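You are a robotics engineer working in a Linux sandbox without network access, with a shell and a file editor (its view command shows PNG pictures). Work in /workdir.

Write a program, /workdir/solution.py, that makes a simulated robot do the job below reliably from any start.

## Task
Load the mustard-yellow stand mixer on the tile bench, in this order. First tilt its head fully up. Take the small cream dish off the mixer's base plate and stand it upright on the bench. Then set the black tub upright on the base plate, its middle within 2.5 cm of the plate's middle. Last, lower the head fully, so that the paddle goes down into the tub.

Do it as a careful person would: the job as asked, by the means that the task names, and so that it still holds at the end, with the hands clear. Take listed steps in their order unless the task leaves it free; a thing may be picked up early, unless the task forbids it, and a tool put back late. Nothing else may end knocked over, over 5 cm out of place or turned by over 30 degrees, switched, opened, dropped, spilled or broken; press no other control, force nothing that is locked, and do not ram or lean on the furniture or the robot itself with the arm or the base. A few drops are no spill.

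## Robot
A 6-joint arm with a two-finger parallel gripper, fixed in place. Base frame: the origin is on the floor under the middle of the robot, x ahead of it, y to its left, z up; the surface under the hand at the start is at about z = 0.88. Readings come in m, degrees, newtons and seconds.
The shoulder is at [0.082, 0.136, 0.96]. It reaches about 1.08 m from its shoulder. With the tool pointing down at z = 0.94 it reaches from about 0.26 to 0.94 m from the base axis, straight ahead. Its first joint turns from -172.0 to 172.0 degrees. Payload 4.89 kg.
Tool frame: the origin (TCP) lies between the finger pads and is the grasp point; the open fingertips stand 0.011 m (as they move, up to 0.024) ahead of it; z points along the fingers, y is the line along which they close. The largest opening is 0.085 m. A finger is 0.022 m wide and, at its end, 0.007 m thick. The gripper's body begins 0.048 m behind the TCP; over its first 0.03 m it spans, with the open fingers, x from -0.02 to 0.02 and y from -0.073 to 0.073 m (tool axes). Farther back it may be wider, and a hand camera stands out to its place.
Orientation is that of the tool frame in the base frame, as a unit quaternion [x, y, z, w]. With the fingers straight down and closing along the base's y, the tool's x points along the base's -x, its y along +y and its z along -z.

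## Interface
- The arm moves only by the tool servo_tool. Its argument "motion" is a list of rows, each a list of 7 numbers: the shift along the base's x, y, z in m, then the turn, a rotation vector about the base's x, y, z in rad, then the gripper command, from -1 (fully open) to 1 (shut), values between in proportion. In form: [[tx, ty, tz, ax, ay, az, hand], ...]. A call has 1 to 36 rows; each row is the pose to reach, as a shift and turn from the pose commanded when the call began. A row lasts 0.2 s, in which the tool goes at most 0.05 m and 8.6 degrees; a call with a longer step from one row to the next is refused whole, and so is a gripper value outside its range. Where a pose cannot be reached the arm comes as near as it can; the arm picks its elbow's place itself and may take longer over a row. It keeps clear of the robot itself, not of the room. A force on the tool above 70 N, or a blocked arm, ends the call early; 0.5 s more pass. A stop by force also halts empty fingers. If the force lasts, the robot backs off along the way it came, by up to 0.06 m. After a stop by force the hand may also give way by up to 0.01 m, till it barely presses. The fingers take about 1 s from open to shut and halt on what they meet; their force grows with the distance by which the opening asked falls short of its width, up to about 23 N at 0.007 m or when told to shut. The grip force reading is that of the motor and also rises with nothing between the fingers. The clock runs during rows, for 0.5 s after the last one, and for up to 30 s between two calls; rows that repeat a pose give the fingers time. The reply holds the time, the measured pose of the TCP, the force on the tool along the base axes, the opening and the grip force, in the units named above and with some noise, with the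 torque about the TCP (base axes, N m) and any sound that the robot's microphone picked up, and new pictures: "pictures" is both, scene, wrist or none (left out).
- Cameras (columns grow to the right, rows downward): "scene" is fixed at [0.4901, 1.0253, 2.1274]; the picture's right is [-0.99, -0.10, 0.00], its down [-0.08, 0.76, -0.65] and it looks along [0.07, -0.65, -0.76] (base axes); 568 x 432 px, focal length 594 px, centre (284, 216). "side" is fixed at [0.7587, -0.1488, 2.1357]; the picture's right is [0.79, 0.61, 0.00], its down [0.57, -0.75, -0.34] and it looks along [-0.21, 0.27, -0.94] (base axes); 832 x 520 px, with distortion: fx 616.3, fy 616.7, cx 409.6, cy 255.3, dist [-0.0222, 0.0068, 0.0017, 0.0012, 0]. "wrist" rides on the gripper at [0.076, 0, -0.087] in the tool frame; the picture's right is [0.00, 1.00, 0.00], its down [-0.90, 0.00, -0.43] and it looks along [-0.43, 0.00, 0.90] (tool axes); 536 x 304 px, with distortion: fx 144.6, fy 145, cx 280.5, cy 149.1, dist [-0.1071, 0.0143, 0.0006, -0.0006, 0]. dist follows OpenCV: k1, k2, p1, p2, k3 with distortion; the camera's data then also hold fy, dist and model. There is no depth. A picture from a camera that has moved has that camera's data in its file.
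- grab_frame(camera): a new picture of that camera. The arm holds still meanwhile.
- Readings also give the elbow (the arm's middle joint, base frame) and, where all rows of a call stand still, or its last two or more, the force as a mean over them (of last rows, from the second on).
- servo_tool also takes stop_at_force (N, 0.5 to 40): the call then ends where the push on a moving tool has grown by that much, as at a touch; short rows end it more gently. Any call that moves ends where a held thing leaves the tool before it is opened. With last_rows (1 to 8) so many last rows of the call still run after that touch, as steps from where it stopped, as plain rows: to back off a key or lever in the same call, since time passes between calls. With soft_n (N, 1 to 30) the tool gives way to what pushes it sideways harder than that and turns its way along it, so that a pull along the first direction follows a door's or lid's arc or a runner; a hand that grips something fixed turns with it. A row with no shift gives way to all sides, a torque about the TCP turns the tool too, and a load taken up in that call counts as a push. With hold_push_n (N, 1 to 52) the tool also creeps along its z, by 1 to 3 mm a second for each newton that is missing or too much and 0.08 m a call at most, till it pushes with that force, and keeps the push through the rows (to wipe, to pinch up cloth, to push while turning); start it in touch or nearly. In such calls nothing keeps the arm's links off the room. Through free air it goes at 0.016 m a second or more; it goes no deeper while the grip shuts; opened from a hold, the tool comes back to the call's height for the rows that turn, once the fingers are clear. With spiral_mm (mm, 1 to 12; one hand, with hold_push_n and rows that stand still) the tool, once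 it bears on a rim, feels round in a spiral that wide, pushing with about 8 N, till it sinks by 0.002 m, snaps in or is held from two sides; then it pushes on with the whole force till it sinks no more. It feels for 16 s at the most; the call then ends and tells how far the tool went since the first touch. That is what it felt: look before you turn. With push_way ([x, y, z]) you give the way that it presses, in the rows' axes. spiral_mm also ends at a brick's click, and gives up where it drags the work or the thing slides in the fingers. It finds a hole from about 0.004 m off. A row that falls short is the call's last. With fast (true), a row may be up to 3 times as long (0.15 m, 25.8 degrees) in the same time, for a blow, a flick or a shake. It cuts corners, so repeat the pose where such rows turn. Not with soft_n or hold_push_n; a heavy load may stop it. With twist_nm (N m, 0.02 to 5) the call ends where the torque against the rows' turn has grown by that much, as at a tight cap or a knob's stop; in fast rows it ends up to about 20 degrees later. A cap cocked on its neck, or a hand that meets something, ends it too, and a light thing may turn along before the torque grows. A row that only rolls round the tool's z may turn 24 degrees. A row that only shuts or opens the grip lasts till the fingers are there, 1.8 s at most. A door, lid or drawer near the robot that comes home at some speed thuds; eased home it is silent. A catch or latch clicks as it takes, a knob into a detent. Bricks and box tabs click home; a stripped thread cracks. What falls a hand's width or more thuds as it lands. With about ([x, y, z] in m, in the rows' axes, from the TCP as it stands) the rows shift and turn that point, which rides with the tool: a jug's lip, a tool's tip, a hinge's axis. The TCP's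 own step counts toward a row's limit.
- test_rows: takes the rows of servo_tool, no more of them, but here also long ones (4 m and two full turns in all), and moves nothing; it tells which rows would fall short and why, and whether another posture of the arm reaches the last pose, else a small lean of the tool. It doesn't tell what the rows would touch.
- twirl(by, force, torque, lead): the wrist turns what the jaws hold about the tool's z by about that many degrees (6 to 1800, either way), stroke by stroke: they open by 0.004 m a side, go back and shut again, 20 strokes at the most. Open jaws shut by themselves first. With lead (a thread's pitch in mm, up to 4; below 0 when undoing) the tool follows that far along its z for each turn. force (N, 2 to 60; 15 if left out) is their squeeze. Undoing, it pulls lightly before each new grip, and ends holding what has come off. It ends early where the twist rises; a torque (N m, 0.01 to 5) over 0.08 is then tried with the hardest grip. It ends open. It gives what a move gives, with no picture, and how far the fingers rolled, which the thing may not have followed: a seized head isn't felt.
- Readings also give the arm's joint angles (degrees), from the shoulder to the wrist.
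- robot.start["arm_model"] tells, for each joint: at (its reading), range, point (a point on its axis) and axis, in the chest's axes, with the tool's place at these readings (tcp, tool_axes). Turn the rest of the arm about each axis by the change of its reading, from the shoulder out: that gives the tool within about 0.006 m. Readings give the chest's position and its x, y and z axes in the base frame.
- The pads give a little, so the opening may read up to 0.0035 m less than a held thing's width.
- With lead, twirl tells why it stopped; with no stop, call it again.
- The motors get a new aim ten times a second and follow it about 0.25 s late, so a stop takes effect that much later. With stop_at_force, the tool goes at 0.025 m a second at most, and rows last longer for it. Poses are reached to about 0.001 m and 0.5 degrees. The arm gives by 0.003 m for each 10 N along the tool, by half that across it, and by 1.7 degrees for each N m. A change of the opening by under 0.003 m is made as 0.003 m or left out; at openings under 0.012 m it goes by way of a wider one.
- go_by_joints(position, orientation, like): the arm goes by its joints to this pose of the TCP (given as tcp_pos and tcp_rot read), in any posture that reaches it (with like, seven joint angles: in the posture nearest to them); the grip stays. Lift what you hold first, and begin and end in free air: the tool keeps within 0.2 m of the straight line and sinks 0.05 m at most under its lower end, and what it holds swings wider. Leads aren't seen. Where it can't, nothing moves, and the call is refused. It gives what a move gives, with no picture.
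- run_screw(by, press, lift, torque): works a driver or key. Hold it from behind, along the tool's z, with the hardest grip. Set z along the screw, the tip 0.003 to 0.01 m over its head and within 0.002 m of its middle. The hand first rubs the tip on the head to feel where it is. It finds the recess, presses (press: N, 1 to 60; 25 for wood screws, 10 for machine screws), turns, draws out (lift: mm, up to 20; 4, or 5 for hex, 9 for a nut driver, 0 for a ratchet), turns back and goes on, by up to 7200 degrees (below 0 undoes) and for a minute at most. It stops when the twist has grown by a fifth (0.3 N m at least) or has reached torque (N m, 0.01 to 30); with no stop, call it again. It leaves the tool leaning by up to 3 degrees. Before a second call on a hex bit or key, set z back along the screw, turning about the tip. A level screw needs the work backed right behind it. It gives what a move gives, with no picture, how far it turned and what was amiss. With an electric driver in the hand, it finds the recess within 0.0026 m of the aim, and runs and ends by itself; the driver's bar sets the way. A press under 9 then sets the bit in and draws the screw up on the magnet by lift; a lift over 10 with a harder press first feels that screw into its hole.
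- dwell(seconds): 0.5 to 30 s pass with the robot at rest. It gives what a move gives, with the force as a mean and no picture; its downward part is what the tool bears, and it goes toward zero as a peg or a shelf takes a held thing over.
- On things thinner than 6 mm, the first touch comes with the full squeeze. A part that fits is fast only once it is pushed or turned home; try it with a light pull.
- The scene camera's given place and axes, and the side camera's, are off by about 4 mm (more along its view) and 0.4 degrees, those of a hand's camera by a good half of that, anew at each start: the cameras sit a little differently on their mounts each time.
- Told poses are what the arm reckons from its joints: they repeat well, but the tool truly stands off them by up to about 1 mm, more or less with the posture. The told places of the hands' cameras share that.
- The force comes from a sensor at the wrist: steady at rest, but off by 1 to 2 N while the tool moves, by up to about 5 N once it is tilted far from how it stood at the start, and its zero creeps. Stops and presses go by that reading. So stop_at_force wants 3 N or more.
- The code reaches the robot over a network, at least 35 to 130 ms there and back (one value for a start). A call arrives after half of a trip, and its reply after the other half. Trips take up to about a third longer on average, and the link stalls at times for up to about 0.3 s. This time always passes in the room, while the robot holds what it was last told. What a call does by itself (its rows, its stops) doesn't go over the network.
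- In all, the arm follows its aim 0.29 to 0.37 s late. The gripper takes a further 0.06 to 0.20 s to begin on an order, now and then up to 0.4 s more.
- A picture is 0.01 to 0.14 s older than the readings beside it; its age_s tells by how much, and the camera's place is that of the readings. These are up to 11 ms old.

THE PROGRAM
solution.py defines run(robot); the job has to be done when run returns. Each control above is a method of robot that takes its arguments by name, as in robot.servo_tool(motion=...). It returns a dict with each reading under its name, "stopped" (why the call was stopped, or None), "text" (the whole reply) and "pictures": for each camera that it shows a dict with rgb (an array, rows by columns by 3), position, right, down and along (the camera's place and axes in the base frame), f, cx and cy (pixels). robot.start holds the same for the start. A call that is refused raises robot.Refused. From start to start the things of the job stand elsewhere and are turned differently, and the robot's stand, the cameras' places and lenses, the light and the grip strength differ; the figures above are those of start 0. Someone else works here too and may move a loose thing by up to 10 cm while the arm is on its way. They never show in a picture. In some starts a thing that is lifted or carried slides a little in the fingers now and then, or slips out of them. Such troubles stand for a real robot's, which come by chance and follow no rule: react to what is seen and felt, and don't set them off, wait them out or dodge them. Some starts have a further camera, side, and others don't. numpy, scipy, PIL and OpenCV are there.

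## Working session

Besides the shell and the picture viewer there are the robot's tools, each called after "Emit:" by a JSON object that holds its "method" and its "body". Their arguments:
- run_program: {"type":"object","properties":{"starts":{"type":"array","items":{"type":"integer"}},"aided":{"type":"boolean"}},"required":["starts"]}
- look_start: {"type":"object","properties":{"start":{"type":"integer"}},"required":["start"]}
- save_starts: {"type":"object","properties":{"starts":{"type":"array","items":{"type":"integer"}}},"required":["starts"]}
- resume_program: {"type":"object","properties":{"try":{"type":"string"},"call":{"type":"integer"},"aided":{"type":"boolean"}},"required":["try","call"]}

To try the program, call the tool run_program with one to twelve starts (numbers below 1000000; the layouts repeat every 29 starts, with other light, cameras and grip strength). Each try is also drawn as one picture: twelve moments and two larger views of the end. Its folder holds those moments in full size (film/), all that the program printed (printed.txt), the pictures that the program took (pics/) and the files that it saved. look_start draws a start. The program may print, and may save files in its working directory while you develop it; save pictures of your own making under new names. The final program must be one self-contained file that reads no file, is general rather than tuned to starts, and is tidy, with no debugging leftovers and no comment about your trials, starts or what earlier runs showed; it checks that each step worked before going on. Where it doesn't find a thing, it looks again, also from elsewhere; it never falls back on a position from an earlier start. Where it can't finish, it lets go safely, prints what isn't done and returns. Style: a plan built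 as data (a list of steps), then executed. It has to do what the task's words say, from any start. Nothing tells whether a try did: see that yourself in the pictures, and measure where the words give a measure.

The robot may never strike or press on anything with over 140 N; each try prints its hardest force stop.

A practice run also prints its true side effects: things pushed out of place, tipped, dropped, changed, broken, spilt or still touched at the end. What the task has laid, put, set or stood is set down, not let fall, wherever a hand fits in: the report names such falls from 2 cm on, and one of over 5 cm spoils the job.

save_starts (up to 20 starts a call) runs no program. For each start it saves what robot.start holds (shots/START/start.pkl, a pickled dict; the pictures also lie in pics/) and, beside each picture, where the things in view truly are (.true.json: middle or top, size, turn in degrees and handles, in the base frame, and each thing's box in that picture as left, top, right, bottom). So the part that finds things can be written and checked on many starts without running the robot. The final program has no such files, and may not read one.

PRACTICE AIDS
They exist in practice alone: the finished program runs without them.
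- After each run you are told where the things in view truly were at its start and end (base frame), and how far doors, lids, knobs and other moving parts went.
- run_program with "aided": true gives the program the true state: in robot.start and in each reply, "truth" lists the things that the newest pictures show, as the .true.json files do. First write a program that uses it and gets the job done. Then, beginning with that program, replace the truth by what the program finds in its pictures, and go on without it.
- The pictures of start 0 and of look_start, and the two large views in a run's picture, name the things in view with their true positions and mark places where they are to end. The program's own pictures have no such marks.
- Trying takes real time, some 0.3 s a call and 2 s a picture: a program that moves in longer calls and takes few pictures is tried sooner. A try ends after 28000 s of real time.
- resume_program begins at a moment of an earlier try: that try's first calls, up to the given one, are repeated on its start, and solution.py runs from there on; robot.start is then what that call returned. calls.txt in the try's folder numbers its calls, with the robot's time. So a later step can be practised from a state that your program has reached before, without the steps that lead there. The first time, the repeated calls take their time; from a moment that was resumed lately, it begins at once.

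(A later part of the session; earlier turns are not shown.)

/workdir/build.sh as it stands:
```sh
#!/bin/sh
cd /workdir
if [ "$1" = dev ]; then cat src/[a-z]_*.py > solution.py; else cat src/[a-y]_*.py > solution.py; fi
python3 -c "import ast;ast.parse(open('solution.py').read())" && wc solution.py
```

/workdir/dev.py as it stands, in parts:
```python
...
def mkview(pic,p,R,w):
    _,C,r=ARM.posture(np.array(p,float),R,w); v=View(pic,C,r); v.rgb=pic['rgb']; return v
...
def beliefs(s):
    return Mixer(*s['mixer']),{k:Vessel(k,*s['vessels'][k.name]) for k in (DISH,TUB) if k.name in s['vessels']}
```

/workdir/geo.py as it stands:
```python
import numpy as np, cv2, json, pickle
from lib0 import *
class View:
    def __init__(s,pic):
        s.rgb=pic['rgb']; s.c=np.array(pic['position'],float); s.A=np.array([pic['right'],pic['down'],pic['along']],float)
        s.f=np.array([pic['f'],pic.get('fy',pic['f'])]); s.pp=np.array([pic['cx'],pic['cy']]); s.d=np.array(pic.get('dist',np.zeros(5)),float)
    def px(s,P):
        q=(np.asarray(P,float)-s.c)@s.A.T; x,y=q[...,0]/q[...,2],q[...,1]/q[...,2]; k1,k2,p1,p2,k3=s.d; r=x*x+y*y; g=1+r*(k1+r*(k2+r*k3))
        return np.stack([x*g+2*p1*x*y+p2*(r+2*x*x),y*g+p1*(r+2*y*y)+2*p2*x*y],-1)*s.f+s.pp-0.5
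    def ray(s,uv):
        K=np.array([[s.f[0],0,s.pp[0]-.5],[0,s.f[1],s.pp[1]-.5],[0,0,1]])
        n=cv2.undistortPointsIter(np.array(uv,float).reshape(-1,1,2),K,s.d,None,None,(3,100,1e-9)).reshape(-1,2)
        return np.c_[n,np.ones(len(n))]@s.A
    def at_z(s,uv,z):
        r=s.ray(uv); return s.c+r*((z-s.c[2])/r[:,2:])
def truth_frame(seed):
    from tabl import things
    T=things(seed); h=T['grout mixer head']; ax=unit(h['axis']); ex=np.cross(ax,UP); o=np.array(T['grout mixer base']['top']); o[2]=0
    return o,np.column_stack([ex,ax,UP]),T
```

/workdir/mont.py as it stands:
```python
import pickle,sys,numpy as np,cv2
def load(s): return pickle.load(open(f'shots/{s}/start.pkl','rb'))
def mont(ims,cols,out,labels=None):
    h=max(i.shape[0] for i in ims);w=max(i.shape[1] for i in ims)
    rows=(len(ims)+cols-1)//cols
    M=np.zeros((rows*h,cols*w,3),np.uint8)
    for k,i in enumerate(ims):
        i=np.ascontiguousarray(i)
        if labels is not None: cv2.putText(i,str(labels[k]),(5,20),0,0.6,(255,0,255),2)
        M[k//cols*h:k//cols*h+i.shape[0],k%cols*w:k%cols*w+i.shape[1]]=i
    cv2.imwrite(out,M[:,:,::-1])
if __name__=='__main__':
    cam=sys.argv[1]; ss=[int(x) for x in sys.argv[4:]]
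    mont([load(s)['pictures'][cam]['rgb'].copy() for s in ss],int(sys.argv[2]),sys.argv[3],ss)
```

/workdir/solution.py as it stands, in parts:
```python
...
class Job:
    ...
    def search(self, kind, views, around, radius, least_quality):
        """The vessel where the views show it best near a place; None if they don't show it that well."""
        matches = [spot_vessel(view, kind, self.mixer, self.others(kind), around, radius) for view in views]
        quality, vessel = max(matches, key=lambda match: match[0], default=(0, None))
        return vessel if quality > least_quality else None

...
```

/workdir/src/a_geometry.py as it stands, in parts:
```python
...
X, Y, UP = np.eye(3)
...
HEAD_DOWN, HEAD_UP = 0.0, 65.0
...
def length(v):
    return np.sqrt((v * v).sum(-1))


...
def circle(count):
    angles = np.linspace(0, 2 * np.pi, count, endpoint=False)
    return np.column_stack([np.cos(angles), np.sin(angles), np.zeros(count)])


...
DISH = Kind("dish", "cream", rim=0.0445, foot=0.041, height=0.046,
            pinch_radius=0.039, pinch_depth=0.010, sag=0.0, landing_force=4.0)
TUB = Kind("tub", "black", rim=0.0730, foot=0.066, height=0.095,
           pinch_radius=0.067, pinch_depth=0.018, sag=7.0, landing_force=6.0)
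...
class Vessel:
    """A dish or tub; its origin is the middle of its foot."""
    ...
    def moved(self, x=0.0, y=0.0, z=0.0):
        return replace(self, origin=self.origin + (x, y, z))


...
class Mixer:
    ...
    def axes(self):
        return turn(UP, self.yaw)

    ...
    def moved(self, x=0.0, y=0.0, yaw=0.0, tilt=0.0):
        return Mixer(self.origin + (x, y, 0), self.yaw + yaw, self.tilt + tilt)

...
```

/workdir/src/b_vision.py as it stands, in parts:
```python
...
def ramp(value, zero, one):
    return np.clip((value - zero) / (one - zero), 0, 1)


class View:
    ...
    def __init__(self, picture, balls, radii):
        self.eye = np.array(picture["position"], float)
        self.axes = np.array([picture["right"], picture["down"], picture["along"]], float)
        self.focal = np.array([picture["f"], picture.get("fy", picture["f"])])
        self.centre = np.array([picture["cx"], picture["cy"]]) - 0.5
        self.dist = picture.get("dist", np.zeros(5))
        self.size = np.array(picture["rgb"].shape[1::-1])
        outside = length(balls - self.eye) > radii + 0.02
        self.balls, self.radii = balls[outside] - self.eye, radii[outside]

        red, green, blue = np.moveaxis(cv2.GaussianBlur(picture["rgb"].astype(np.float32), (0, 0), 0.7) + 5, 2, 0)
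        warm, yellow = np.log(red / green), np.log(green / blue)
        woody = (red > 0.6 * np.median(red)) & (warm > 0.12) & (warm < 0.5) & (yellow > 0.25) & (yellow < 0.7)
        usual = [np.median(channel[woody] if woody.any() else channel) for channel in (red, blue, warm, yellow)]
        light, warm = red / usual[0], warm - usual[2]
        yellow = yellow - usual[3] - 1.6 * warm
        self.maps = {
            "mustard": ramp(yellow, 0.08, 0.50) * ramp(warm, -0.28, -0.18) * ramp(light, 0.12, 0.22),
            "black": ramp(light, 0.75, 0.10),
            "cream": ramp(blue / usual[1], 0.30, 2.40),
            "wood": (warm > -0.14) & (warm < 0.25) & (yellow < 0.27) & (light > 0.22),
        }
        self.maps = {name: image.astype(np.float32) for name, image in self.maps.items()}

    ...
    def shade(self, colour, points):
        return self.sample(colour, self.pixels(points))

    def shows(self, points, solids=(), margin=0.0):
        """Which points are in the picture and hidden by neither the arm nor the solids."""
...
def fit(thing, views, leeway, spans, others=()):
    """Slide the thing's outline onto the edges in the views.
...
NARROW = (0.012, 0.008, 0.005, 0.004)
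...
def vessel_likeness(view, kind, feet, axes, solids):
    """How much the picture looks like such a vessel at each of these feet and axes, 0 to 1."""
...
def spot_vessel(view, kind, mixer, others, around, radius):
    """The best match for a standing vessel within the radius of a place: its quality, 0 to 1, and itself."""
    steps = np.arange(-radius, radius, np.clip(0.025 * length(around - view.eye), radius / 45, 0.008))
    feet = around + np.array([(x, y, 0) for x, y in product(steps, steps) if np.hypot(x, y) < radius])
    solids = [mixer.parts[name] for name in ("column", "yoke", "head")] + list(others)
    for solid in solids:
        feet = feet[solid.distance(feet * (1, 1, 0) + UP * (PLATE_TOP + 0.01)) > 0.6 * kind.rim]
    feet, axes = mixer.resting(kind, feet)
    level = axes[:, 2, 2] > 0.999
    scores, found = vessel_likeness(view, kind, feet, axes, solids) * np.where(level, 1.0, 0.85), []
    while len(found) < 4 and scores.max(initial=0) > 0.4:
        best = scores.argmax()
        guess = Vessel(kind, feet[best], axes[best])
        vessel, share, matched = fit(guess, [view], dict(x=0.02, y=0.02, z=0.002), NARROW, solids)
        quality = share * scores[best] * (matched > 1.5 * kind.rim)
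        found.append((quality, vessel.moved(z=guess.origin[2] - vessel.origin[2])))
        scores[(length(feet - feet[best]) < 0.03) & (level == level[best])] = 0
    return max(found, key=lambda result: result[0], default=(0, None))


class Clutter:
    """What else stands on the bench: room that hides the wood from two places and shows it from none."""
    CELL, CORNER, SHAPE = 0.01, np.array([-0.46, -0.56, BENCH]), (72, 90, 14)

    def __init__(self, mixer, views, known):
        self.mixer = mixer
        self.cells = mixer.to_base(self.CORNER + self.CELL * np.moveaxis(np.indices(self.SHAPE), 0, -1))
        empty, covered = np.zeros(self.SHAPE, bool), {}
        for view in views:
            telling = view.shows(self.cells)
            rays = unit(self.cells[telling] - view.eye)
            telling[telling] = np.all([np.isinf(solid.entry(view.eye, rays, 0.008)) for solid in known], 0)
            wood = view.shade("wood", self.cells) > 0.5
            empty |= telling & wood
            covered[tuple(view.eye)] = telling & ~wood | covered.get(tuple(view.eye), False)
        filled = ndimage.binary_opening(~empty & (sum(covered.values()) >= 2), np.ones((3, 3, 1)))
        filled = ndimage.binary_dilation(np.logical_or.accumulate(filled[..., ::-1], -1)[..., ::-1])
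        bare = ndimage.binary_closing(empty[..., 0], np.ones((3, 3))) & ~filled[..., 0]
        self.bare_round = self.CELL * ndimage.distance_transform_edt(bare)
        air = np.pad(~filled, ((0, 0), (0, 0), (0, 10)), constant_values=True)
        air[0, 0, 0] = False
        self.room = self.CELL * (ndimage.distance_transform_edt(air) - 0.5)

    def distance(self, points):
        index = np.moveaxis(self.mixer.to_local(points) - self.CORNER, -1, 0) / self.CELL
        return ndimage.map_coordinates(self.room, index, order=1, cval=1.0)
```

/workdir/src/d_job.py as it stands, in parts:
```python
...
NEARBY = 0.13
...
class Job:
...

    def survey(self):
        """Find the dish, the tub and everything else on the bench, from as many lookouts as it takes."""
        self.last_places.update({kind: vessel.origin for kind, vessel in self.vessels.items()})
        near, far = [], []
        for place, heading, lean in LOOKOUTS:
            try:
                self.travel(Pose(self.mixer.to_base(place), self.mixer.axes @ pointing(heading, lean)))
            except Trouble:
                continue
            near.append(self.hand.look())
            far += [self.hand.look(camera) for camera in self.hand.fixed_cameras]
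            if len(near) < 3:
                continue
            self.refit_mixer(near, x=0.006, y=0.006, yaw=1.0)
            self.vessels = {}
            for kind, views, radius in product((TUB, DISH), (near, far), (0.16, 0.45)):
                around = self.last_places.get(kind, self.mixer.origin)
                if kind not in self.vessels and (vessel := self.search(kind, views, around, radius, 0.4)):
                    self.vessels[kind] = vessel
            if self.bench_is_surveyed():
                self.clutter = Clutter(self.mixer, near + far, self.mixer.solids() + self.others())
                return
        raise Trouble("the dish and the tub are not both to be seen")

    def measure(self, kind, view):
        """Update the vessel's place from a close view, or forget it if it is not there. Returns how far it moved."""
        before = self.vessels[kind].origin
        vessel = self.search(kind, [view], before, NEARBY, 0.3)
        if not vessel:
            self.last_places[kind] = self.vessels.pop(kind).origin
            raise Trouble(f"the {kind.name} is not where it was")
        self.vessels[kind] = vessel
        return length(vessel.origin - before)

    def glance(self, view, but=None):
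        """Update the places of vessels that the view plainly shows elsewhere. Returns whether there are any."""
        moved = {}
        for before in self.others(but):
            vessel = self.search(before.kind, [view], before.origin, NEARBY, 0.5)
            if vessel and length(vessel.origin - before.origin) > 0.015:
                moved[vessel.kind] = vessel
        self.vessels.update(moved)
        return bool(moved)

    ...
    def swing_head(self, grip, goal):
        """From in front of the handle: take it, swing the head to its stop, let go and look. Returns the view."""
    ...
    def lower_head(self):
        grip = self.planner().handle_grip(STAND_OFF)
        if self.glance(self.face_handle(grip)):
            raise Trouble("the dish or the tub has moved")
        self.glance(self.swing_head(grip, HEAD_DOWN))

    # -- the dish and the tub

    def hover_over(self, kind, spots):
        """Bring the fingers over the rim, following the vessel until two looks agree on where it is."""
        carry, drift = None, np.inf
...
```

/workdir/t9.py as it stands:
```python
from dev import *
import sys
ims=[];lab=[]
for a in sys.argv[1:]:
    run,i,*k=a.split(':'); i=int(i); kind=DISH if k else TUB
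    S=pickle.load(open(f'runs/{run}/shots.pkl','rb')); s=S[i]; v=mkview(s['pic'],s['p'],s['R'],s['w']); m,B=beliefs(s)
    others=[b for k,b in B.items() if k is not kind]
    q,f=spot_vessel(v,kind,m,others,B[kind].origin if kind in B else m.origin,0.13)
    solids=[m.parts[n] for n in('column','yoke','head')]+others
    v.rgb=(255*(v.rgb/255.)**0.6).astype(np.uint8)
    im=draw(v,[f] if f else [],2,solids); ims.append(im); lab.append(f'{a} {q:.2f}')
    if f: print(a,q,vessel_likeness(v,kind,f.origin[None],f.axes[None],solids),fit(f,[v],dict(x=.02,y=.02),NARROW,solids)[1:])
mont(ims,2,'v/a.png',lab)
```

```bash
cd /workdir && python3 t9.py 011_start11:15:d 011_start11:27:d 011_start11:44 011_start11:14 && python3 - <<'EOF'
import cv2
im=cv2.imread('/workdir/v/a.png'); cv2.imwrite('/workdir/v/a.png',cv2.resize(im,None,fx=.7,fy=.7,interpolation=cv2.INTER_AREA))
EOF
```

```text
011_start11:44 0.2599850704351809 [0.68806605] (np.float32(0.43973967), np.float32(0.2594464))
011_start11:14 0.3010991012172326 [0.53430959] (np.float32(0.5070422), np.float32(0.17999999))
```

View /workdir/v/a.png

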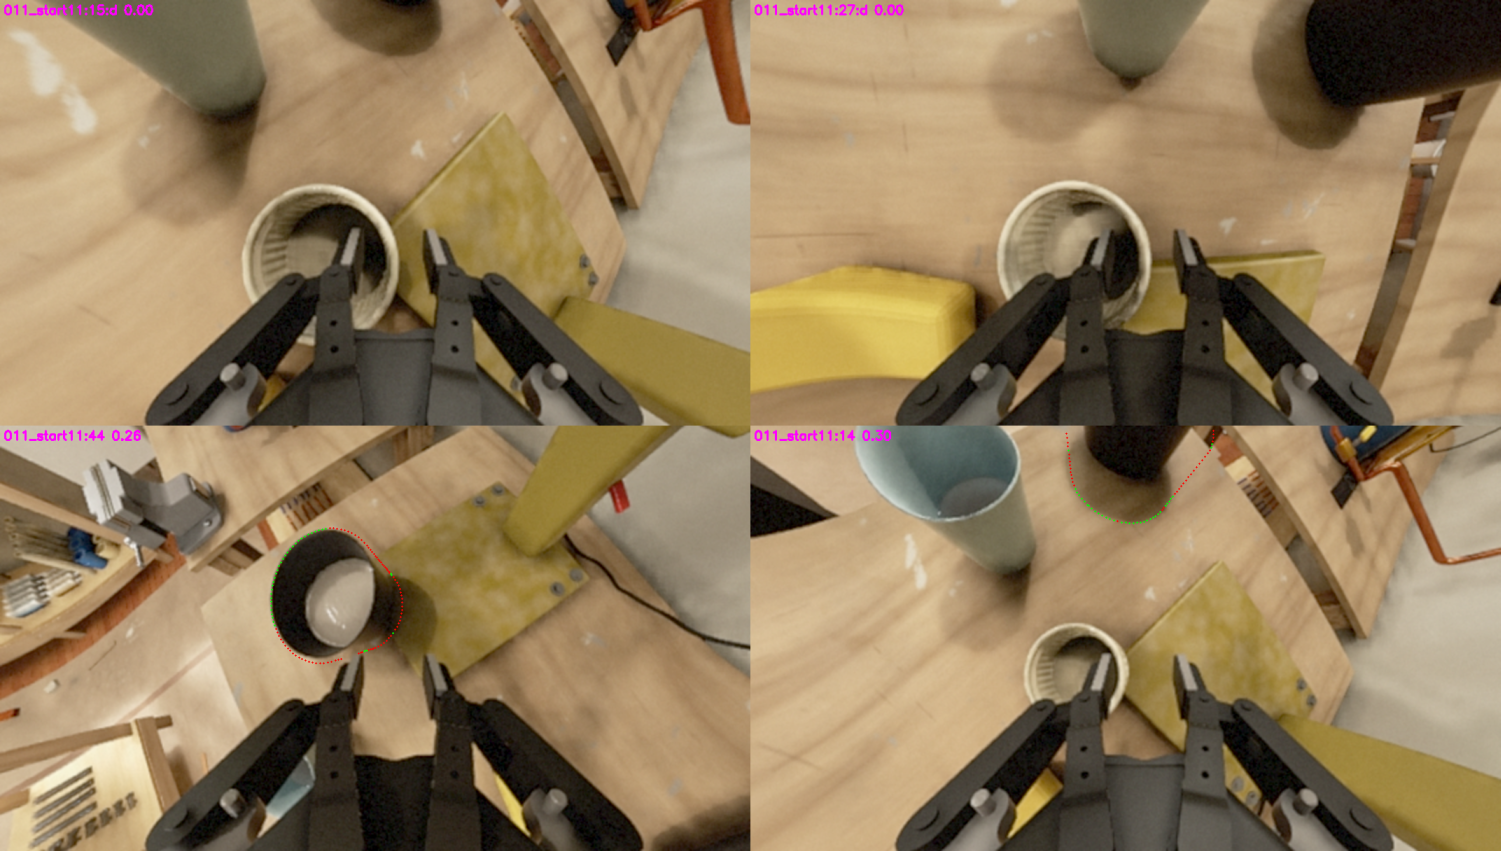

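```bash
cd /workdir && cat > t13.py <<'EOF'
from dev import *
import sys
from multiprocessing import Pool
NAME={DISH:'ramekin',TUB:'grout tub'}
def cases(run):
    S=pickle.load(open(f'runs/{run}/shots.pkl','rb')); res=[]; T={}
    for i,s in enumerate(S):
        T.update({t['name']:t for t in s['truth'] or []})
        if s['cam']!='wrist' or not s['mixer']: continue
        v=mkview(s['pic'],s['p'],s['R'],s['w']); m,B=beliefs(s)
        for kind in B:
            t=T.get(NAME[kind])
            if not t: continue
            c=np.array(t['centre']); close=length((c-s['p'])[:2])<0.14 and s['p'][2]<1.1
            q,f=spot_vessel(v,kind,m,[b for k,b in B.items() if k is not kind],B[kind].origin,0.13)
            e=length((f.origin+f.axes[:,2]*kind.height/2-c)[:2])*1000 if f else np.nan
            res.append((run,i,kind.name,close,q,e,t['tilt']))
    return res
if __name__=='__main__':
    runs=[r for r in sorted(os.listdir('runs')) if os.path.exists(f'runs/{r}/shots.pkl') and r>='008' and any(r.startswith(a) for a in sys.argv[1:] or [''])]
    R=sum(Pool(2).map(cases,runs),[])
    for kn in ('dish','tub'):
        for name,sel in (('close flat',lambda x:x[3] and x[6]<3),('close tilted',lambda x:x[3] and x[6]>=3)):
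            r=[x for x in R if x[2]==kn and sel(x)]
            if r: print(kn,name,len(r),'q',np.round(np.percentile([x[4] for x in r],[0,5,25,50]),2),'err',np.round(np.nanpercentile([x[5] for x in r],[50,90,100]),1),[(x[0][2:],x[1],round(float(x[4]),2)) for x in r if x[4]<.36])
        r=[x for x in R if x[2]==kn and not x[3]]
        print(kn,'far',len(r),'seen',sum(x[4]>.5 for x in r),'wrong',[(x[0][2:],x[1],round(float(x[4]),2),round(x[5])) for x in sorted(r,key=lambda x:-x[4]) if x[5]>12][:5])
EOF
OMP_NUM_THREADS=1 python3 t13.py; cp src/b_vision.py /tmp/b0.py; python3 - <<'EOF'
s=open('src/b_vision.py').read()
a=s[s.index("    level = axes[:, 2, 2]"):s.index("class Clutter")]
b='''    level = axes[:, 2, 2] > 0.999
    odds = np.where(level, 1.0, 0.85)
    scores, found = odds * vessel_likeness(view, kind, feet, axes, solids), []
    while len(found) < 4 and scores.max(initial=0) > 0.25:
        best = scores.argmax()
        leeway = dict(x=0.02, y=0.02, z=0.002 if level[best] else 0.004)
        vessel, share, matched = fit(Vessel(kind, feet[best], axes[best]), [view], leeway, NARROW, solids)
        likeness = max(scores[best], odds[best] * vessel_likeness(view, kind, vessel.origin[None], vessel.axes[None], solids)[0])
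        found.append((share * likeness * (matched > 1.5 * kind.rim), vessel.moved(z=feet[best, 2] - vessel.origin[2])))
        scores[(length(feet - feet[best]) < 0.03) & (level == level[best])] = 0
    return max(found, key=lambda result: result[0], default=(0, None))


'''
open('src/b_vision.py','w').write(s.replace(a,b))
EOF
echo; OMP_NUM_THREADS=1 python3 t13.py
```

```text
dish close flat 67 q [0.53 0.61 0.69 0.77] err [1.8 3.  5.5] []
dish close tilted 24 q [0.   0.05 0.43 0.52] err [2.8 3.4 4.6] [('1_start11', 15, 0.0), ('1_start11', 25, 0.34), ('1_start11', 27, 0.0)]
dish far 158 seen 38 wrong [('0_start6', 30, 0.64, 12), ('8_start60', 18, 0.51, 107), ('8_start18', 30, 0.47, 105), ('1_start6', 21, 0.45, 13), ('0_start6', 31, 0.39, 14)]
tub close flat 97 q [0.53 0.61 0.74 0.82] err [1.5 4.  5.9] []
tub close tilted 18 q [0.26 0.26 0.47 0.7 ] err [3.7 5.3 9.5] [('0_start11', 32, 0.26), ('1_start11', 44, 0.26), ('1_start17', 19, 0.32)]
tub far 137 seen 54 wrong [('0_start19', 37, 0.75, 14), ('1_start17', 14, 0.74, 14), ('0_start11', 38, 0.71, 12), ('1_start11', 59, 0.71, 12), ('1_start11', 13, 0.51, 13)]

dish close flat 67 q [0.54 0.67 0.78 0.85] err [1.8 3.  5.5] []
dish close tilted 24 q [0.51 0.53 0.6  0.64] err [2.7 3.5 4.6] []
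dish far 158 seen 42 wrong [('0_start6', 30, 0.69, 12), ('8_start18', 30, 0.51, 105), ('8_start60', 18, 0.51, 107), ('1_start6', 21, 0.45, 13), ('0_start6', 31, 0.42, 14)]
tub close flat 97 q [0.53 0.64 0.74 0.85] err [1.5 4.  6. ] []
tub close tilted 18 q [0.34 0.36 0.6  0.71] err [3.3 4.4 6.7] [('1_start17', 19, 0.34)]
tub far 137 seen 55 wrong [('0_start19', 37, 0.75, 14), ('1_start17', 14, 0.74, 14), ('0_start11', 38, 0.71, 12), ('1_start11', 59, 0.71, 12), ('1_start11', 13, 0.51, 13)]
```

```bash
cd /workdir && python3 t9.py 008_start60:18:d 008_start18:30:d && python3 - <<'EOF'
import cv2
im=cv2.imread('/workdir/v/a.png'); cv2.imwrite('/workdir/v/a.png',cv2.resize(im,None,fx=.7,fy=.7,interpolation=cv2.INTER_AREA))
EOF
```

```text
008_start60:18:d 0.506364195355483 [0.78359572] (np.float32(0.6666667), np.float32(0.13))
008_start18:30:d 0.5071115163306861 [0.68989786] (np.float32(0.7352941), np.float32(0.125))
```

View /workdir/v/a.png

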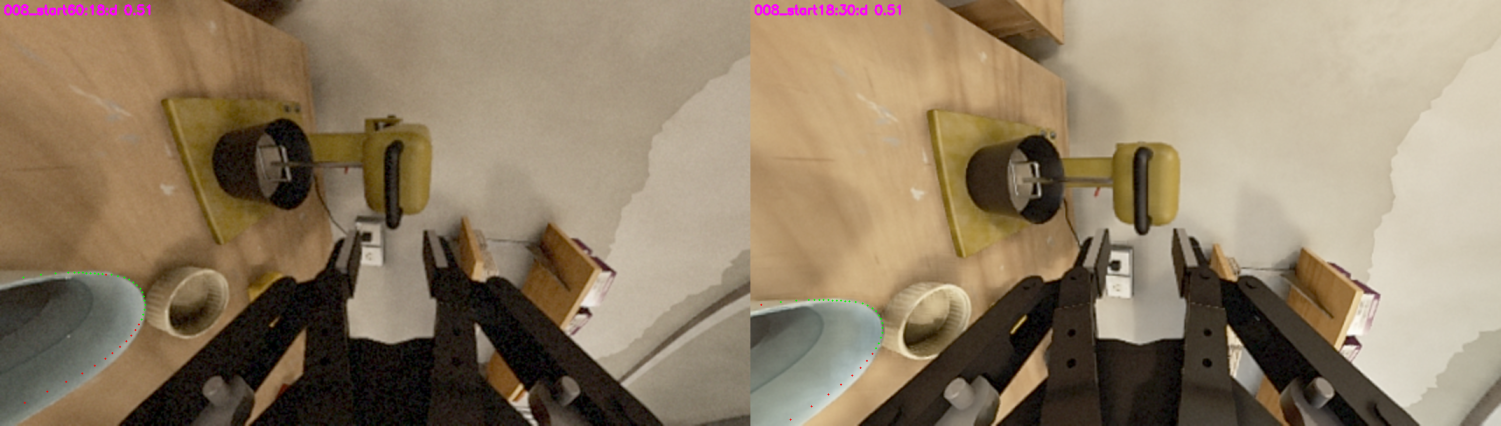

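```bash
cd /workdir && cat > t14.py <<'EOF'
from dev import *
for run in sorted(os.listdir('runs')):
    if not run[:3] in('008','009'): continue
    S=pickle.load(open(f'runs/{run}/shots.pkl','rb')); D={'ramekin':[],'water measuring cup':[]}
    for s in S:
        if s['cam']!='wrist': continue
        v=mkview(s['pic'],s['p'],s['R'],s['w'])
        red,green,blue=np.moveaxis(cv2.GaussianBlur(v.rgb.astype(np.float32),(0,0),0.7)+5,2,0)
        warm,yellow=np.log(red/green),np.log(green/blue)
        woody=(red>0.6*np.median(red))&(warm>0.12)&(warm<0.5)&(yellow>0.25)&(yellow<0.7)
        v.maps['w']=warm-np.median(warm[woody]); v.maps['rb']=warm+yellow-np.median((warm+yellow)[woody])
        for t in s['truth'] or []:
            if t['name'] in D:
                P=np.array(t['centre'])+circle(16)*0.03+UP*(t['size'][2]/2-0.003); P=P[v.shows(P)]; P=P[v.shade('cream',P)>0.4]
                if len(P)>5: D[t['name']].append([np.median(v.shade(k,P)) for k in('w','rb')])
    print(run,*[f"{n[:3]} w{np.round(np.percentile(np.array(d)[:,0],[0,50,100]),2)} rb{np.round(np.percentile(np.array(d)[:,1],[0,50,100]),2)}" for n,d in D.items() if d])
EOF
python3 t14.py
```

```text
008_start16 ram w[-0.12 -0.12 -0.12] rb[-0.15 -0.15 -0.15] wat w[-0.41 -0.38 -0.35] rb[-0.79 -0.74 -0.69]
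008_start18 ram w[-0.13 -0.13 -0.13] rb[-0.18 -0.18 -0.18] wat w[-0.39 -0.37 -0.35] rb[-0.74 -0.71 -0.68]
008_start26 ram w[-0.16 -0.15 -0.12] rb[-0.27 -0.21 -0.14]
008_start43 ram w[-0.12 -0.11 -0.1 ] rb[-0.25 -0.21 -0.18]
008_start5 ram w[-0.14 -0.14 -0.14] rb[-0.19 -0.19 -0.19]
008_start60 ram w[-0.12 -0.12 -0.12] rb[-0.14 -0.14 -0.14] wat w[-0.43 -0.43 -0.43] rb[-0.84 -0.84 -0.84]
009_start117 ram w[-0.16 -0.15 -0.14] rb[-0.28 -0.25 -0.23]
009_start119 ram w[-0.14 -0.13 -0.12] rb[-0.24 -0.2  -0.15] wat w[-0.38 -0.38 -0.38] rb[-0.77 -0.73 -0.69]
009_start123 ram w[-0.14 -0.13 -0.12] rb[-0.22 -0.2  -0.19]
009_start125 ram w[-0.18 -0.14 -0.11] rb[-0.33 -0.24 -0.14]
009_start126 ram w[-0.16 -0.13 -0.12] rb[-0.32 -0.25 -0.19]
009_start129 ram w[-0.16 -0.15 -0.14] rb[-0.3  -0.27 -0.24]
009_start131 ram w[-0.14 -0.14 -0.14] rb[-0.26 -0.26 -0.26]
009_start140 ram w[-0.16 -0.14 -0.12] rb[-0.32 -0.23 -0.14] wat w[-0.44 -0.44 -0.44] rb[-0.81 -0.81 -0.81]
```

```bash
cd /workdir && python3 - <<'EOF'
s=open('src/b_vision.py').read()
a='"cream": ramp(blue / usual[1], 0.30, 2.40),'; assert a in s
s=s.replace(a,'"cream": ramp(blue / usual[1], 0.30, 2.40) * ramp(warm, -0.38, -0.28),')
a=s[s.index("    scores, found = odds"):s.index("    return max(found")]
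b='''    scores, found = odds * vessel_likeness(view, kind, feet, axes, solids), []
    while len(found) < 4 and scores.max(initial=0) > 0.25:
        best = scores.argmax()
        leeway = dict(x=0.02, y=0.02, z=0.002 if level[best] else 0.004)
        vessel, share, matched = fit(Vessel(kind, feet[best], axes[best]), [view], leeway, NARROW, solids)
        refined = odds[best] * vessel_likeness(view, kind, vessel.origin[None], vessel.axes[None], solids)[0]
        quality = share * max(scores[best], refined) if matched > 1.5 * kind.rim else 0
        found.append((quality, vessel.moved(z=feet[best, 2] - vessel.origin[2])))
        scores[(length(feet - feet[best]) < 0.03) & (level == level[best])] = 0
'''
s=s.replace(a,b); open('src/b_vision.py','w').write(s)
s=open('src/d_job.py').read()
def rep(a,b):
    global s
    assert s.count(a)==1,a
    s=s.replace(a,b)
rep("before.origin, NEARBY, 0.5)","before.origin, NEARBY, 0.55)")
rep("before.origin) > 0.015:","before.origin) > 0.02:")
rep('''        self.glance(self.swing_head(grip, HEAD_DOWN))
''','''        try:
            self.glance(self.swing_head(grip, HEAD_DOWN))
        except Trouble:
            self.forget(TUB)
            raise
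''')
rep('''            self.last_places[kind] = self.vessels.pop(kind).origin
''','''            self.forget(kind)
''')
rep('''    def survey(self):
''','''    def forget(self, kind):
        self.last_places[kind] = self.vessels.pop(kind).origin

    def survey(self):
''')
rep('''        self.last_places.update({kind: vessel.origin for kind, vessel in self.vessels.items()})
''','')
rep('''            self.vessels = {}
''','''            for kind in list(self.vessels):
                self.forget(kind)
''')
open('src/d_job.py','w').write(s)
EOF
OMP_NUM_THREADS=1 python3 t13.py
cat > t15.py <<'EOF'
from dev import *
from multiprocessing import Pool
NAME={DISH:'ramekin',TUB:'grout tub'}
def one(run):
    S=pickle.load(open(f'runs/{run}/shots.pkl','rb')); k=next(i for i,s in enumerate(S) if s['cam']=='scene')-1
    n=k
    while n<len(S) and not S[n]['vessels']: n+=1
    m=Mixer(*S[n]['mixer']); T={t['name']:t for s in S[k:n] for t in s['truth'] or []}; o=[run]
    for cam in('wrist','scene','side'):
        V=[mkview(s['pic'],s['p'],s['R'],s['w']) for s in S[k:n] if s['cam']==cam]
        for kind in (TUB,DISH):
            if not V: continue
            for rad in (0.16,0.45):
                q,f=max((spot_vessel(v,kind,m,[],m.origin,rad) for v in V),key=lambda r:r[0])
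                e=length((f.origin-T[NAME[kind]]['centre'])[:2])*1000 if f else 0
                if (kind is TUB)==(rad>.2) or (e>15 and q>.25): o.append(f"{cam[:2]}{kind.name[0].upper()}{rad} {q:.2f}/{e:.0f}")
    return ' '.join(o)
if __name__=='__main__':
    print('\n'.join(Pool(2).map(one,[r for r in sorted(os.listdir('runs')) if r[:3] in('008','009')])))
EOF
OMP_NUM_THREADS=1 python3 t15.py
```

```text
dish close flat 67 q [0.54 0.67 0.78 0.85] err [1.8 3.  5.5] []
dish close tilted 24 q [0.51 0.53 0.6  0.64] err [2.7 3.5 4.6] []
dish far 158 seen 42 wrong [('0_start6', 30, 0.69, 12), ('1_start6', 21, 0.45, 13), ('0_start6', 31, 0.42, 14), ('1_start6', 19, 0.4, 13), ('1_start11', 45, 0.33, 109)]
tub close flat 97 q [0.53 0.64 0.74 0.85] err [1.5 4.  6. ] []
tub close tilted 18 q [0.34 0.36 0.6  0.71] err [3.3 4.4 6.7] [('1_start17', 19, 0.34)]
tub far 137 seen 55 wrong [('0_start19', 37, 0.75, 14), ('1_start17', 14, 0.74, 14), ('0_start11', 38, 0.71, 12), ('1_start11', 59, 0.71, 12), ('1_start11', 13, 0.51, 13)]
008_start16 wrT0.45 0.61/2 wrD0.16 0.84/4 scT0.45 0.64/14 scD0.16 0.83/11 siT0.45 0.69/5 siD0.16 0.97/5
008_start18 wrT0.45 0.54/2 wrD0.16 0.79/5 scT0.45 0.51/2 scD0.16 0.72/3 siT0.45 0.49/3 siD0.16 0.87/1
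008_start26 wrT0.45 0.92/3 wrD0.16 0.95/2 scT0.45 0.57/4 scD0.16 1.00/5 siT0.45 0.68/5 siD0.16 0.82/4
008_start43 wrT0.45 0.98/5 wrD0.16 0.78/6 scT0.45 0.42/2 scD0.16 1.00/4 siT0.45 0.62/4 siD0.16 0.76/7
008_start5 wrT0.45 0.62/2 wrD0.16 0.92/5 scT0.45 0.55/9 scD0.16 0.59/12 siT0.45 0.58/7 siD0.16 0.94/4
008_start60 wrT0.45 0.78/1 wrD0.16 0.82/2 scT0.45 0.60/12 scD0.16 0.74/8 siT0.16 0.41/80 siT0.45 0.74/3 siD0.16 0.77/2
009_start117 wrT0.45 1.00/3 wrD0.16 0.95/5 scT0.45 0.85/7 scD0.16 1.00/10 siT0.45 0.67/9 siD0.16 0.79/7
009_start119 wrT0.45 0.55/17 wrD0.16 0.87/1 scT0.45 0.75/13 scD0.16 1.00/13 siT0.45 0.76/2 siD0.16 0.97/2
009_start123 wrT0.45 0.71/1 wrD0.16 0.90/3 scT0.16 0.27/254 scT0.45 0.68/21 scD0.16 0.86/17 scD0.45 0.84/17 siT0.45 0.85/3 siD0.16 0.90/4
009_start125 wrT0.45 0.94/2 wrD0.16 0.96/3 scT0.45 0.62/6 scD0.16 0.97/5 siT0.45 0.80/1 siD0.16 0.88/2
009_start126 wrT0.45 0.93/2 wrD0.16 0.98/3 scT0.45 0.73/13 scD0.16 1.00/13 siT0.45 0.72/4 siD0.16 0.89/1
009_start129 wrT0.45 0.79/4 wrD0.16 0.90/1 scT0.45 0.43/6 scD0.16 0.92/12 siT0.45 0.68/3 siD0.16 0.91/2
009_start131 wrT0.45 0.67/2 wrD0.16 0.91/3 scT0.45 0.53/4 scD0.16 0.99/7 siT0.45 0.73/8 siD0.16 0.83/7 siD0.45 0.36/356
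009_start140 wrT0.45 0.65/1 wrD0.16 0.81/4 scT0.45 0.60/18 scD0.16 0.86/10 siT0.45 0.64/6 siD0.16 1.00/7
```

```bash
cd /workdir && ./build.sh && python3 - <<'EOF'
import ast,re,collections
src=open('solution.py').read(); t=ast.parse(src)
defs=set()
for n in ast.walk(t):
    if isinstance(n,(ast.FunctionDef,ast.ClassDef)): defs.add(n.name)
    if isinstance(n,ast.Name) and isinstance(n.ctx,ast.Store): defs.add(n.id)
    if isinstance(n,ast.alias): defs.add(n.asname or n.name)
    if isinstance(n,ast.arg): defs.add(n.arg)
    if isinstance(n,ast.Attribute) and isinstance(n.ctx,ast.Store): defs.add(n.attr)
c=collections.Counter(re.findall(r'\w+',src))
print('once only:',[d for d in defs if c[d]<2]); print('long:',[(i+1,len(l)) for i,l in enumerate(src.split('\n')) if len(l)>122])
print([l for l in src.split('\n') if re.search(r'open\(|pickle|truth|print\(',l)])
EOF
cp solution.py final_v1.py
```

```text
 1085  6377 53718 solution.py
once only: ['run']
long: [(265, 131), (373, 127), (599, 124), (602, 125), (739, 123)]
['            print("Not done:", "; ".join(later.words for later in PLAN[PLAN.index(step):]))', '            print(f"Trying to {step.words}: {trouble}")', '    print("The mixer is loaded.")']
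```

Emit:
{"method": "run_program", "body": {"starts": [1007,1008,1012,1013,1014,2311]}}

```text
start 1007: the program ran to its end; ended at 172 s after 86 calls; force stops 0; side effects: none; picture: runs/012_start1007/film.png
truly, at the start (base frame, m): grout mixer head middle [0.734, -0.338, 1.175], turned to -0.0 degrees (shut 0.0, open 65.0); ramekin middle [0.693, -0.297, 0.923], turned 135.0 degrees; tile bench top top [0.332, -0.587, 0.88], turned -135.0 degrees; grout tub middle [0.489, -0.118, 0.928], turned -65.0 degrees; grout mixer base top [0.693, -0.297, 0.9], turned -135.0 degrees; vice jaw middle [0.763, 0.326, 0.95], slid to -0.0 (shut 0.0, open 0.08); vice screw bar middle [0.711, 0.378, 0.926], turned to -0.0 degrees (shut 0.0, open 200.0)
truly, at the end (base frame, m): grout mixer head middle [0.734, -0.338, 1.175], turned to -0.0 degrees (shut 0.0, open 65.0); ramekin middle [0.612, -0.491, 0.903], turned 123.0 degrees; tile bench top top [0.332, -0.587, 0.88], turned -135.0 degrees; grout tub middle [0.687, -0.287, 0.948], turned -126.0 degrees; grout mixer base top [0.693, -0.297, 0.9], turned -135.0 degrees; mixing paddle middle [0.693, -0.297, 1.011], turned to -0.0 degrees (shut 0.0, open 360.0); water measuring cup middle [0.373, -0.221, 0.935], turned 135.0 degrees; grout mixer switch middle [0.772, -0.444, 1.024], turned to -0.0 degrees (shut 0.0, open 48.0); grout sponge middle [0.453, -0.453, 0.903]
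truly, parts that move: grout mixer head turns from 0 (shut) to 65 (open) degrees: -0 at the start, -0 to 65 on the way, -0 at the end; vice jaw slides from 0 (shut) to 80 (open) mm: -0 at the start, -0 to -0 on the way, -0 at the end; vice screw bar turns from 0 (shut) to 200 (open) degrees: -0 at the start, -0 to -0 on the way, -0 at the end; mixing paddle turns from 0 (shut) to 360 (open) degrees: -0 at the start, -0 to -0 on the way, -0 at the end; grout mixer switch turns from 0 (shut) to 48 (open) degrees: -0 at the start, -0 to -0 on the way, -0 at the end; scoring carriage slides from 0 (shut) to 300 (open) mm: 0 at the start, 0 to 0 on the way, 0 at the end; kitchen scale tare button slides from 0 (shut) to 2 (open) mm: -0 at the start, -0 to -0 on the way, -0 at the end
The mixer is loaded.

start 1008: the program ran to its end; ended at 172 s after 85 calls; force stops 0; side effects: none; picture: runs/012_start1008/film.png
truly, at the start (base frame, m): grout mixer head middle [0.734, -0.338, 1.175], turned to -0.0 degrees (shut 0.0, open 65.0); ramekin middle [0.693, -0.297, 0.923], turned 135.0 degrees; tile bench top top [0.332, -0.587, 0.88], turned -135.0 degrees; grout tub middle [0.67, 0.009, 0.928], turned 128.0 degrees; grout mixer base top [0.693, -0.297, 0.9], turned -135.0 degrees; vice jaw middle [0.763, 0.326, 0.95], slid to -0.0 (shut 0.0, open 0.08); vice screw bar middle [0.711, 0.378, 0.926], turned to -0.0 degrees (shut 0.0, open 200.0); water measuring cup middle [0.461, -0.133, 0.935], turned 135.0 degrees
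truly, at the end (base frame, m): grout mixer head middle [0.734, -0.338, 1.175], turned to -0.0 degrees (shut 0.0, open 65.0); ramekin middle [0.465, -0.271, 0.903], turned 146.0 degrees; tile bench top top [0.332, -0.587, 0.88], turned -135.0 degrees; grout tub middle [0.689, -0.29, 0.948], turned 111.0 degrees; grout mixer base top [0.693, -0.297, 0.9], turned -135.0 degrees; water measuring cup middle [0.461, -0.133, 0.935], turned 135.0 degrees; mixing paddle middle [0.693, -0.297, 1.011], turned to -0.0 degrees (shut 0.0, open 360.0); grout mixer switch middle [0.772, -0.444, 1.024], turned to -0.0 degrees (shut 0.0, open 48.0); grout sponge middle [0.453, -0.453, 0.903]
truly, parts that move: grout mixer head turns from 0 (shut) to 65 (open) degrees: -0 at the start, -0 to 65 on the way, -0 at the end; vice jaw slides from 0 (shut) to 80 (open) mm: -0 at the start, -0 to -0 on the way, -0 at the end; vice screw bar turns from 0 (shut) to 200 (open) degrees: -0 at the start, -0 to -0 on the way, -0 at the end; mixing paddle turns from 0 (shut) to 360 (open) degrees: -0 at the start, -0 to -0 on the way, -0 at the end; grout mixer switch turns from 0 (shut) to 48 (open) degrees: -0 at the start, -0 to -0 on the way, -0 at the end; scoring carriage slides from 0 (shut) to 300 (open) mm: 0 at the start, 0 to 0 on the way, 0 at the end; kitchen scale tare button slides from 0 (shut) to 2 (open) mm: -0 at the start, -0 to -0 on the way, -0 at the end
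The mixer is loaded.

start 1012: the program ran to its end; ended at 174 s after 92 calls; force stops 0; side effects: none; picture: runs/012_start1012/film.png
truly, at the start (base frame, m): grout mixer head middle [0.804, -0.338, 1.175], turned to -0.0 degrees (shut 0.0, open 65.0); ramekin middle [0.764, -0.297, 0.923], turned 135.0 degrees; tile bench top top [0.403, -0.587, 0.88], turned -135.0 degrees; grout tub middle [0.636, -0.121, 0.928], turned -148.0 degrees; grout mixer base top [0.764, -0.297, 0.9], turned -135.0 degrees
truly, at the end (base frame, m): grout mixer head middle [0.804, -0.338, 1.175], turned to -0.0 degrees (shut 0.0, open 65.0); ramekin middle [0.533, -0.28, 0.903], turned 84.0 degrees; tile bench top top [0.403, -0.587, 0.88], turned -135.0 degrees; grout tub middle [0.754, -0.291, 0.948], turned -145.0 degrees; grout mixer base top [0.764, -0.297, 0.9], turned -135.0 degrees; mixing paddle middle [0.764, -0.297, 1.011], turned to -0.0 degrees (shut 0.0, open 360.0); water measuring cup middle [0.356, -0.309, 0.935], turned 135.0 degrees; grout mixer switch middle [0.843, -0.444, 1.024], turned to -0.0 degrees (shut 0.0, open 48.0); grout sponge middle [0.523, -0.453, 0.903]
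truly, parts that move: grout mixer head turns from 0 (shut) to 65 (open) degrees: -0 at the start, -0 to 65 on the way, -0 at the end; mixing paddle turns from 0 (shut) to 360 (open) degrees: -0 at the start, -0 to -0 on the way, -0 at the end; grout mixer switch turns from 0 (shut) to 48 (open) degrees: -0 at the start, -0 to -0 on the way, -0 at the end; scoring carriage slides from 0 (shut) to 300 (open) mm: 0 at the start, 0 to 0 on the way, 0 at the end; kitchen scale tare button slides from 0 (shut) to 2 (open) mm: -0 at the start, -0 to -0 on the way, -0 at the end
The mixer is loaded.

start 1013: the program ran to its end; ended at 168 s after 85 calls; force stops 0; side effects: none; picture: runs/012_start1013/film.png
truly, at the start (base frame, m): grout mixer head middle [0.804, -0.267, 1.175], turned to -0.0 degrees (shut 0.0, open 65.0); ramekin middle [0.764, -0.226, 0.923], turned 135.0 degrees; tile bench top top [0.403, -0.516, 0.88], turned -135.0 degrees; grout tub middle [0.574, 0.027, 0.928], turned -149.0 degrees; grout mixer base top [0.764, -0.226, 0.9], turned -135.0 degrees; water measuring cup middle [0.356, -0.115, 0.935], turned 135.0 degrees
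truly, at the end (base frame, m): grout mixer head middle [0.804, -0.267, 1.175], turned to -0.0 degrees (shut 0.0, open 65.0); ramekin middle [0.531, -0.203, 0.903], turned 155.0 degrees; tile bench top top [0.403, -0.516, 0.88], turned -135.0 degrees; grout tub middle [0.76, -0.221, 0.948], turned -167.0 degrees; grout mixer base top [0.764, -0.226, 0.9], turned -135.0 degrees; mixing paddle middle [0.764, -0.226, 1.011], turned to -0.0 degrees (shut 0.0, open 360.0); water measuring cup middle [0.356, -0.115, 0.935], turned 135.0 degrees; grout mixer switch middle [0.843, -0.373, 1.024], turned to -0.0 degrees (shut 0.0, open 48.0); grout sponge middle [0.523, -0.382, 0.903]
truly, parts that move: grout mixer head turns from 0 (shut) to 65 (open) degrees: -0 at the start, -0 to 65 on the way, -0 at the end; mixing paddle turns from 0 (shut) to 360 (open) degrees: -0 at the start, -0 to -0 on the way, -0 at the end; grout mixer switch turns from 0 (shut) to 48 (open) degrees: -0 at the start, -0 to -0 on the way, -0 at the end; scoring carriage slides from 0 (shut) to 300 (open) mm: 0 at the start, 0 to 0 on the way, 0 at the end; kitchen scale tare button slides from 0 (shut) to 2 (open) mm: -0 at the start, -0 to -0 on the way, -0 at the end
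The mixer is loaded.

start 1014: the program ran to its end; ended at 185 s after 95 calls; force stops 0; side effects: none; picture: runs/012_start1014/film.png
truly, at the start (base frame, m): grout mixer head middle [0.804, -0.338, 1.175], turned to -0.0 degrees (shut 0.0, open 65.0); ramekin middle [0.764, -0.297, 0.923], turned 135.0 degrees; tile bench top top [0.403, -0.587, 0.88], turned -135.0 degrees; grout tub middle [0.649, -0.016, 0.928], turned -122.0 degrees; grout mixer base top [0.764, -0.297, 0.9], turned -135.0 degrees
truly, at the end (base frame, m): grout mixer head middle [0.804, -0.338, 1.175], turned to -0.0 degrees (shut 0.0, open 65.0); ramekin middle [0.676, -0.493, 0.903], turned 133.0 degrees; tile bench top top [0.403, -0.587, 0.88], turned -135.0 degrees; grout tub middle [0.759, -0.295, 0.948], turned -113.0 degrees; grout mixer base top [0.764, -0.297, 0.9], turned -135.0 degrees; mixing paddle middle [0.764, -0.297, 1.011], turned to -0.0 degrees (shut 0.0, open 360.0); water measuring cup middle [0.395, -0.27, 0.935], turned 135.0 degrees; grout mixer switch middle [0.843, -0.444, 1.024], turned to -0.0 degrees (shut 0.0, open 48.0); grout sponge middle [0.523, -0.453, 0.903]
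truly, parts that move: grout mixer head turns from 0 (shut) to 65 (open) degrees: -0 at the start, -0 to 65 on the way, -0 at the end; mixing paddle turns from 0 (shut) to 360 (open) degrees: -0 at the start, -0 to -0 on the way, -0 at the end; grout mixer switch turns from 0 (shut) to 48 (open) degrees: -0 at the start, -0 to -0 on the way, -0 at the end; scoring carriage slides from 0 (shut) to 300 (open) mm: 0 at the start, 0 to 0 on the way, 0 at the end; kitchen scale tare button slides from 0 (shut) to 2 (open) mm: -0 at the start, -0 to -0 on the way, -0 at the end; vice jaw slides from 0 (shut) to 80 (open) mm: -0 at the start, -0 to -0 on the way, -0 at the end
Trying to set the tub on the plate: the tub did not get there: stopped in row 19: the force on the tool changed by as much as was asked; the commanded pose now lies on the row's line, as far along as the tool got
The mixer is loaded.

start 2311: the program ran to its end; ended at 186 s after 98 calls; force stops 0; side effects: none; picture: runs/012_start2311/film.png
truly, at the start (base frame, m): grout mixer head middle [0.858, 0.38, 1.175], turned to -0.0 degrees (shut 0.0, open 65.0); ramekin middle [0.8, 0.38, 0.923], turned 180.0 degrees; tile bench top top [0.75, -0.08, 0.88], turned -90.0 degrees; grout tub middle [0.683, 0.559, 0.928], turned -10.0 degrees; grout mixer base top [0.8, 0.38, 0.9], turned -90.0 degrees; water measuring cup middle [0.52, 0.332, 0.935], turned 180.0 degrees; marked green tile middle [0.5, -0.06, 0.884], turned -90.0 degrees; grout sponge middle [0.74, 0.1, 0.903]; scoring carriage middle [0.6, -0.255, 1.011], slid to 0.0 (shut 0.0, open 0.3); wall tile middle [0.92, 0.054, 1.364], turned -91.0 degrees; wall tile middle [0.921, 0.054, 1.372], turned -90.0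 degrees; wall tile middle [0.919, 0.053, 1.38], turned -89.0 degrees; wall tile middle [0.921, 0.052, 1.388], turned -89.0 degrees; wall tile middle [0.92, 0.052, 1.396], turned -89.0 degrees
truly, at the end (base frame, m): grout mixer head middle [0.858, 0.38, 1.175], turned to -0.0 degrees (shut 0.0, open 65.0); ramekin middle [0.62, 0.229, 0.903], turned -175.0 degrees; tile bench top top [0.75, -0.08, 0.88], turned -90.0 degrees; grout tub middle [0.79, 0.38, 0.948], turned -33.0 degrees; grout mixer base top [0.8, 0.38, 0.9], turned -90.0 degrees; mixing paddle middle [0.8, 0.38, 1.011], turned to -0.0 degrees (shut 0.0, open 360.0); water measuring cup middle [0.52, 0.332, 0.935], turned 180.0 degrees; grout mixer switch middle [0.96, 0.332, 1.024], turned to -0.0 degrees (shut 0.0, open 48.0); grout sponge middle [0.74, 0.1, 0.903]
truly, parts that move: grout mixer head turns from 0 (shut) to 65 (open) degrees: -0 at the start, -0 to 65 on the way, -0 at the end; scoring carriage slides from 0 (shut) to 300 (open) mm: 0 at the start, 0 to 0 on the way, 0 at the end; mixing paddle turns from 0 (shut) to 360 (open) degrees: -0 at the start, -0 to -0 on the way, -0 at the end; grout mixer switch turns from 0 (shut) to 48 (open) degrees: -0 at the start, -0 to -0 on the way, -0 at the end; kitchen scale tare button slides from 0 (shut) to 2 (open) mm: -0 at the start, -0 to -0 on the way, -0 at the end; vice jaw slides from 0 (shut) to 80 (open) mm: -0 at the start, -0 to -0 on the way, -0 at the end; vice screw bar turns from 0 (shut) to 200 (open) degrees: -0 at the start, -0 to -0 on the way, -0 at the end; pressure release valve turns from 0 (shut) to 90 (open) degrees: 0 at the start, 0 to 0 on the way, 0 at the end
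Trying to set the tub on the plate: the tub did not get there: stopped in row 5: the force on the tool changed by as much as was asked; the commanded pose now lies on the row's line, as far along as the tool got
The mixer is loaded.
```

```bash
cd /workdir && ./build.sh dev
```

```text
 1152  6818 57443 solution.py
```

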